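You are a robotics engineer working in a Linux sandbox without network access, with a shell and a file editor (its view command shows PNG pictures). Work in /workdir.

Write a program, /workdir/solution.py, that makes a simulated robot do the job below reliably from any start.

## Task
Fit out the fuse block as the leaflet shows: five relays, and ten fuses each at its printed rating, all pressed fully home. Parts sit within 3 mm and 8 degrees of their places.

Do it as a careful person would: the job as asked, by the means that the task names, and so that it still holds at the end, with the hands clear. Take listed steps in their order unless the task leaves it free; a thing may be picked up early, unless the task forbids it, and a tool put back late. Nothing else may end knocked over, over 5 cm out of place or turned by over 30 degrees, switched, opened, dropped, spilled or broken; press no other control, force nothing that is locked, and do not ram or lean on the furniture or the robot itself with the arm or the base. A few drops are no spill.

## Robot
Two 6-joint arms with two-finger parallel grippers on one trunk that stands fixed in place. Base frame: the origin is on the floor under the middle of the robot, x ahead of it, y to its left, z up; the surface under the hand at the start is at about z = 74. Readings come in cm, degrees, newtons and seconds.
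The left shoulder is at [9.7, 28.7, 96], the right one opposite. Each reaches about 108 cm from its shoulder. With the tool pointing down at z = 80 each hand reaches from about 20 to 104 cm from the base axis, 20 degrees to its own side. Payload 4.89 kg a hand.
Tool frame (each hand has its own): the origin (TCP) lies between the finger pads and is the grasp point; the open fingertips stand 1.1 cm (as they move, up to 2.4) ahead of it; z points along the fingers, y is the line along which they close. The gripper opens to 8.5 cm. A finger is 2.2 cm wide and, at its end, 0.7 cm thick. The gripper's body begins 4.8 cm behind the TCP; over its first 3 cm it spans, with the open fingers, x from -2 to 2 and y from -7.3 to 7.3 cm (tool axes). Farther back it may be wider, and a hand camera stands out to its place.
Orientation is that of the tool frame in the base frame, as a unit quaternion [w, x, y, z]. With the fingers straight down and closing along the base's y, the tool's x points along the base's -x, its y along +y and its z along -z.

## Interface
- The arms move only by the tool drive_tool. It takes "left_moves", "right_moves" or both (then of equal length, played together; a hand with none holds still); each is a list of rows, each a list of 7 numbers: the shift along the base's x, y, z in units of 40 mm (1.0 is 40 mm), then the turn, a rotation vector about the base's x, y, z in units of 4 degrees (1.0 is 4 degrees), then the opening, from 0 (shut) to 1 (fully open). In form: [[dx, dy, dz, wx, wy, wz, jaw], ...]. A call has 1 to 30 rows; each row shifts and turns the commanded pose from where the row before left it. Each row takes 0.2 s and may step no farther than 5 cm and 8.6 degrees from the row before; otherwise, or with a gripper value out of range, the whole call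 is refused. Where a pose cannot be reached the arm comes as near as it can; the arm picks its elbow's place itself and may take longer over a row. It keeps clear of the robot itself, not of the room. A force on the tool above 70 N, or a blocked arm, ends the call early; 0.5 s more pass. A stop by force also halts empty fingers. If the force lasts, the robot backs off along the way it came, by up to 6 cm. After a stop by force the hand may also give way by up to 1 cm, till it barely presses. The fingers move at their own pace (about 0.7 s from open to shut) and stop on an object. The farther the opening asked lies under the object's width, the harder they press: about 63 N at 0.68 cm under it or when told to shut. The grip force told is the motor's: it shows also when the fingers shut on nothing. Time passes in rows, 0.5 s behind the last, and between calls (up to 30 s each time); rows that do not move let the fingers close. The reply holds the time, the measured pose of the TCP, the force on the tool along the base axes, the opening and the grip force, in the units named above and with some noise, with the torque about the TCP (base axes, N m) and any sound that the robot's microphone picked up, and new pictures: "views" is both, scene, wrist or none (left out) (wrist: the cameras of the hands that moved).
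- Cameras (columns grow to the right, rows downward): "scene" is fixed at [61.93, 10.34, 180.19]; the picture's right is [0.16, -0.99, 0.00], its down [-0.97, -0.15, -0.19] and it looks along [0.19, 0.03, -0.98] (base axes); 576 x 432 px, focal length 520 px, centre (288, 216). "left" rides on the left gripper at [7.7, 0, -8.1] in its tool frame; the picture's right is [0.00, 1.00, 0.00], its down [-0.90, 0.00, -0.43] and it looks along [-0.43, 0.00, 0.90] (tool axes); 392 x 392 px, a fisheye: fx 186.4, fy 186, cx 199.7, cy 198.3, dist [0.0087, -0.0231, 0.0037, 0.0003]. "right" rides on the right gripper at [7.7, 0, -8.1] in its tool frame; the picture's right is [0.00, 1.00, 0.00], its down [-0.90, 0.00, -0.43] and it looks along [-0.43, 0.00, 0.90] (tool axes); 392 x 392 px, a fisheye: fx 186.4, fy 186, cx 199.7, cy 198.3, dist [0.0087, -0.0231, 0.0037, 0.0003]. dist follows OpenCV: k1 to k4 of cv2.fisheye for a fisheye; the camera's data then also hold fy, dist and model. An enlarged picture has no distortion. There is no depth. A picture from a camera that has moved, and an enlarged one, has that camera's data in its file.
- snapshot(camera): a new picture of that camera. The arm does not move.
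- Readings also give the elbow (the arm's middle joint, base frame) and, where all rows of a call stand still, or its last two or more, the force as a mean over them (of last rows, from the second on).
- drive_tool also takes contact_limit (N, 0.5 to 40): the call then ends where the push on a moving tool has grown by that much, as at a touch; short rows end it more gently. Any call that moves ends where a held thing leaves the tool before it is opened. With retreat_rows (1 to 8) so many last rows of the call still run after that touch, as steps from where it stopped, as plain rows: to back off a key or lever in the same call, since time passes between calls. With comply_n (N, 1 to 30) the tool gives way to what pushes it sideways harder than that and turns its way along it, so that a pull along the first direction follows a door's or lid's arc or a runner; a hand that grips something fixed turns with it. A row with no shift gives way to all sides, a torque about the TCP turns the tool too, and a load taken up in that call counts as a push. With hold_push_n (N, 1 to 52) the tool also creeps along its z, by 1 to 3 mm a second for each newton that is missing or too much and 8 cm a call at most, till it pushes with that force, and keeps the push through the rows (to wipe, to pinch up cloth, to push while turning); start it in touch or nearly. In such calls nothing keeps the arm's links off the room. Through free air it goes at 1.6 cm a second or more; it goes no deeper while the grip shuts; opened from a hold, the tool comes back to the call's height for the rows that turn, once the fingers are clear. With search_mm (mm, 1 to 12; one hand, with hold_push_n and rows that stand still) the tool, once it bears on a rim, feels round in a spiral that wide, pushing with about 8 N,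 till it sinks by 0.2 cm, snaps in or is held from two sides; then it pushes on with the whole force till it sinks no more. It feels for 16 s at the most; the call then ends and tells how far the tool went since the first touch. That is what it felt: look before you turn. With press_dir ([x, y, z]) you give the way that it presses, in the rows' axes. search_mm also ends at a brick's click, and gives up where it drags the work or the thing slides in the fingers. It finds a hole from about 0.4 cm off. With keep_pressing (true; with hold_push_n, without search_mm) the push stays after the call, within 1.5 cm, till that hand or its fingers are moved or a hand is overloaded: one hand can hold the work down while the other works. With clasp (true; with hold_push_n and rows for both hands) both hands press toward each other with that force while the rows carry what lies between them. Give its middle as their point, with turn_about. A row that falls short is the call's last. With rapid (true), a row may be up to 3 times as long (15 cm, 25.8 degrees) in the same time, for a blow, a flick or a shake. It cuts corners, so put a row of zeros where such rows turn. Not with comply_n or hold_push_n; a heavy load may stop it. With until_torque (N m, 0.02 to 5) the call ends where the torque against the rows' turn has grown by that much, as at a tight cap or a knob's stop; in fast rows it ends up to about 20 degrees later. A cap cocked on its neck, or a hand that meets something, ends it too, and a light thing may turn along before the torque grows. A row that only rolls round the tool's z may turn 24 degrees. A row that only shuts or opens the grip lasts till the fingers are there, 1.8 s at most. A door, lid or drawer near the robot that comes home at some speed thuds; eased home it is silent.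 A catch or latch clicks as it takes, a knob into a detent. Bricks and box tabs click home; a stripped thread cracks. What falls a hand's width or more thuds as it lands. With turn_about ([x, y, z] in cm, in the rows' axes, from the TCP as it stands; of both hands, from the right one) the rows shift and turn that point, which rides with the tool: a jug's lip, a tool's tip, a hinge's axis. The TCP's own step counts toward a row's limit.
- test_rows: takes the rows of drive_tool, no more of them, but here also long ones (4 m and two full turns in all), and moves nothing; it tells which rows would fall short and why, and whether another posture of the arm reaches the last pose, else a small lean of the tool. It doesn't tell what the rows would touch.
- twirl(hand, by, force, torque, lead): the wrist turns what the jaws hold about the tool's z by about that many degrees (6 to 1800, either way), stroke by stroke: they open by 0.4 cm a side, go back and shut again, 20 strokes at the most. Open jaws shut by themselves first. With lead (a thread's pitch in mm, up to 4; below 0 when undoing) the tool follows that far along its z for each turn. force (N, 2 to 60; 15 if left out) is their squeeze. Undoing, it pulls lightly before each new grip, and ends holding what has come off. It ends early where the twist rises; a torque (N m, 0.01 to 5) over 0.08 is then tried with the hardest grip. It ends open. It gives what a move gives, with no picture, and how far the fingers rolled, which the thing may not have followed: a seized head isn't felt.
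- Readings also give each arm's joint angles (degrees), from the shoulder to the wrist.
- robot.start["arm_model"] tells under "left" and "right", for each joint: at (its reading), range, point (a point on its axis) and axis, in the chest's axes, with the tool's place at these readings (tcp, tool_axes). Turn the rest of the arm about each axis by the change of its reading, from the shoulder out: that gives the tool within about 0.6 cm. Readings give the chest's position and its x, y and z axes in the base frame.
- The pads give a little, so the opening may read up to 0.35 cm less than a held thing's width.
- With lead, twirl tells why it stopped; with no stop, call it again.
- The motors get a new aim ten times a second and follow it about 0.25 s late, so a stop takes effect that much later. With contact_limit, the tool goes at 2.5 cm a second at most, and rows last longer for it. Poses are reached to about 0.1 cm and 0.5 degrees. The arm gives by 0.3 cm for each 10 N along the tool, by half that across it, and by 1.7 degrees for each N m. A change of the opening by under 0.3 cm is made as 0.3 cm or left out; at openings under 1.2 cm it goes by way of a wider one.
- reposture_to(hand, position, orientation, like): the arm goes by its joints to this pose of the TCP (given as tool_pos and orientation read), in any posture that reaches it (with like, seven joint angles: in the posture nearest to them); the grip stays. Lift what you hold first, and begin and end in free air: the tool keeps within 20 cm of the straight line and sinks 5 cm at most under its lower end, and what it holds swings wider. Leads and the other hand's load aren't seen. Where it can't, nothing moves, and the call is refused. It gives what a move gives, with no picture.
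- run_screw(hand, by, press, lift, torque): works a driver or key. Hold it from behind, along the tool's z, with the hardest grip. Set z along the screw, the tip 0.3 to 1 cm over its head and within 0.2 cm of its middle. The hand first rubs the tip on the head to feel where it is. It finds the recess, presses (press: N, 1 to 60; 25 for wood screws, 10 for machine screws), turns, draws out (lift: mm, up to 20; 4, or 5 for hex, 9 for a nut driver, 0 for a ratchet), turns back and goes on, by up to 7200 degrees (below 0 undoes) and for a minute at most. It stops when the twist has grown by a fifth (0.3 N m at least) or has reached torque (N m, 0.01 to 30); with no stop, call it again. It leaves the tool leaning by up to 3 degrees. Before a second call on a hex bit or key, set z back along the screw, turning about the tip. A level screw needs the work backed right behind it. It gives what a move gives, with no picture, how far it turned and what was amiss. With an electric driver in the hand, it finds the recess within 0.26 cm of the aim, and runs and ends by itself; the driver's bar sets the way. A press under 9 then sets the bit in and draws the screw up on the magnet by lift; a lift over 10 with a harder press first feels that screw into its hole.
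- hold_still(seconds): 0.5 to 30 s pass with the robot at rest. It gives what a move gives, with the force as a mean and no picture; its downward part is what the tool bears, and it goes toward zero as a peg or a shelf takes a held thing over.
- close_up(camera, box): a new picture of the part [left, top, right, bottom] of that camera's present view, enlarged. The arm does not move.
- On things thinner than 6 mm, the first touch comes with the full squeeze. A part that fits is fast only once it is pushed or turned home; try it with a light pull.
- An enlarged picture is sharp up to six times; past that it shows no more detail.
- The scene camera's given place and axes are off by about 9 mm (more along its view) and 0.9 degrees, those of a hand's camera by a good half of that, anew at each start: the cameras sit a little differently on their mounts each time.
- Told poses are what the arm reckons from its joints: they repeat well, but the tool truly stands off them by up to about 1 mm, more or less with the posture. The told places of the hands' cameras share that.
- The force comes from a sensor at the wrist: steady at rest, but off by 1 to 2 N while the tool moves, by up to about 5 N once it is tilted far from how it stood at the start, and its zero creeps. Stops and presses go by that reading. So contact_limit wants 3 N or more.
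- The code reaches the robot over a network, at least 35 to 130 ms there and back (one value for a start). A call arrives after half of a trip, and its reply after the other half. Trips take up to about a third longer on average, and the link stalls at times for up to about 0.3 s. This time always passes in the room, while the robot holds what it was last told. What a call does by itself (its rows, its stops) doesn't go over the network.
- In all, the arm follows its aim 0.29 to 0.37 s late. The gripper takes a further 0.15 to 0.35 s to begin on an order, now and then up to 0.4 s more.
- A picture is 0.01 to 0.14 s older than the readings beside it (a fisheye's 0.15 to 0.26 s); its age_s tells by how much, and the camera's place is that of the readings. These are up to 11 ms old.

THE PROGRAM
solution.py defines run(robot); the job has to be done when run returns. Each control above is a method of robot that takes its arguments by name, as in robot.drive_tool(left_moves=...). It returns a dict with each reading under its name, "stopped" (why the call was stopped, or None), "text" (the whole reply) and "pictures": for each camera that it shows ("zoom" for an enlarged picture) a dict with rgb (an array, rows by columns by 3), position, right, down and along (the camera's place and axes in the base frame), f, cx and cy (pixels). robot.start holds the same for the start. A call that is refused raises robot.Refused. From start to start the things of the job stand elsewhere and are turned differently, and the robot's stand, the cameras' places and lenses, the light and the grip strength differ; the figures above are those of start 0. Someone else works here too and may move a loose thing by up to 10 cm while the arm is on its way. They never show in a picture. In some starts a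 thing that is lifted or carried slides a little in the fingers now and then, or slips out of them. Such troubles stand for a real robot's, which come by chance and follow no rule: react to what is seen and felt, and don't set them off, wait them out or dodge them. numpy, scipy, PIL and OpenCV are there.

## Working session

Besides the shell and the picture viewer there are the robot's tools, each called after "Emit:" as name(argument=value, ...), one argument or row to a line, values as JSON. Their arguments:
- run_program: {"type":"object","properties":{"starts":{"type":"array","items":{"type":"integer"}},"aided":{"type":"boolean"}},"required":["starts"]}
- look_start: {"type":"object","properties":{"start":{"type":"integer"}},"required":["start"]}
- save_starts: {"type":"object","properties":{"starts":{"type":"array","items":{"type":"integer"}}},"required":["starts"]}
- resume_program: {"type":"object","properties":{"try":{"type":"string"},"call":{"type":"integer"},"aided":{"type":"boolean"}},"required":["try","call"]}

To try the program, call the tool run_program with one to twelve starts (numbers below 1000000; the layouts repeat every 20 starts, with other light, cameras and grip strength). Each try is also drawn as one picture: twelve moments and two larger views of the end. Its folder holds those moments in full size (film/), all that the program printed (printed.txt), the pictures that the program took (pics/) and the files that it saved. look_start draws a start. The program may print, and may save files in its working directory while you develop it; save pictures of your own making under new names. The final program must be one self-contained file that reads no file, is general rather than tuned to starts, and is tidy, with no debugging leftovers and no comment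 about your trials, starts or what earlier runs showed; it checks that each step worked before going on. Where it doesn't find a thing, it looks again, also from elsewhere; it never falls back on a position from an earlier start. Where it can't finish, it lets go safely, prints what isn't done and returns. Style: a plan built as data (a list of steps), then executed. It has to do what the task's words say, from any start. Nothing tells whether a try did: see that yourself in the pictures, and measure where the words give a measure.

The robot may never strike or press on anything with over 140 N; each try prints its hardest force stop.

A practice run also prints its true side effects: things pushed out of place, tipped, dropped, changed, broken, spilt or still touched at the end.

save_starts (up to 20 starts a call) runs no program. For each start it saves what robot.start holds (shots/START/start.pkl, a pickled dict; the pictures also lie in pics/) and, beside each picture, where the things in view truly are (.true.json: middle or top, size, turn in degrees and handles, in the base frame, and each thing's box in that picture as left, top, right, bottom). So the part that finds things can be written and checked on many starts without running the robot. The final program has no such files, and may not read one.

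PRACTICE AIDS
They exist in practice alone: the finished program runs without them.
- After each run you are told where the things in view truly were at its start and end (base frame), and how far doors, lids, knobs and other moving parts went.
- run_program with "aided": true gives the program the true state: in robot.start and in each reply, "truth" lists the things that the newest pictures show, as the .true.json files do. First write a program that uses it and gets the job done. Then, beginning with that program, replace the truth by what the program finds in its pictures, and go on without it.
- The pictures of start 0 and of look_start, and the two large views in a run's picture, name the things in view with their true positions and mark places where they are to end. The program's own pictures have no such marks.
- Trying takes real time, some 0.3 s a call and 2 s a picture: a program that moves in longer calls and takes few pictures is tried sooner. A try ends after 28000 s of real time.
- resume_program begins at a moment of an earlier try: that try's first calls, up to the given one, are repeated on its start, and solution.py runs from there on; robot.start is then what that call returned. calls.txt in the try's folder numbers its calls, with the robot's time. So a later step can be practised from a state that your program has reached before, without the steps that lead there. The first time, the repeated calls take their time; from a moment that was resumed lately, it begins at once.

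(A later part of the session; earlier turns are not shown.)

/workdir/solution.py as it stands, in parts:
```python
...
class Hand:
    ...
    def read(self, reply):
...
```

```bash
cd /workdir && cmp solution.py solution_v4.py && echo same && wc -l solution.py && python -c "import ast;ast.parse(open('solution.py').read());print('parses')" && grep -nE "open\(|imread|np\.load|pickle|truth|imwrite" solution.py; sed -n 1,80p solution.py
```

```text
same
2085 solution.py
parses
"""Fits out the fuse block: five relays, then ten fuses, each pressed home in its place.

The hand cameras are first calibrated on the block's slots, and then look over the racks and the bench for the
parts. A part that lies on its side is stood up (in a rack or on the bench) and gripped anew, from above. Each
move is checked by sight and touch, and a part that is moved or dropped is looked for again. Lengths are in cm.
"""

import collections
import contextlib
import copy
import itertools

import cv2
import numpy as np
from scipy.optimize import least_squares
from scipy.spatial import ConvexHull
from scipy.spatial.transform import Rotation

# ---------------------------------------------------------------- poses (4x4, cm)

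EX, EY, EZ = np.eye(3)
DOWN = np.diag([-1.0, 1.0, -1.0])


def unit(v):
    v = np.asarray(v, float)
    return v / np.linalg.norm(v)


def rot(axis, degrees):
    return cv2.Rodrigues(unit(axis) * np.radians(degrees))[0]


def pose(R=None, p=(0, 0, 0)):
    T = np.eye(4)
    if R is not None:
        T[:3, :3] = R
    T[:3, 3] = p
    return T


def inv(T):
    return pose(T[:3, :3].T, -T[:3, :3].T @ T[:3, 3])


def apply(T, points):
    return np.asarray(points, float) @ T[:3, :3].T + T[:3, 3]


def shifted(T, d):
    return pose(T[:3, :3], T[:3, 3] + d)


def twist(v):
    """The pose of a shift (cm) and a rotation vector (rad)."""
    return pose(cv2.Rodrigues(np.asarray(v[3:6], float))[0], v[:3])


def rotvec(R):
    return Rotation.from_matrix(R).as_rotvec()


def swung(T, about, old, new):
    """The pose turned about a point by the least that takes one direction to another."""
    axis = np.cross(old, new)
    R = cv2.Rodrigues(axis / (np.linalg.norm(axis) + 1e-12) * np.arctan2(np.linalg.norm(axis), old @ new))[0]
    return pose(R, about - R @ about) @ T


def gap(A, B):
    """Distance (cm) and angle (degrees) between two poses."""
    return np.linalg.norm(A[:3, 3] - B[:3, 3]), np.degrees(np.linalg.norm(rotvec(A[:3, :3] @ B[:3, :3].T)))


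def blend(A, B, share):
    turn = cv2.Rodrigues(share * rotvec(B[:3, :3] @ A[:3, :3].T))[0]
    return pose(turn @ A[:3, :3], A[:3, 3] + share * (B[:3, 3] - A[:3, 3]))


def between(A, B, step):
```

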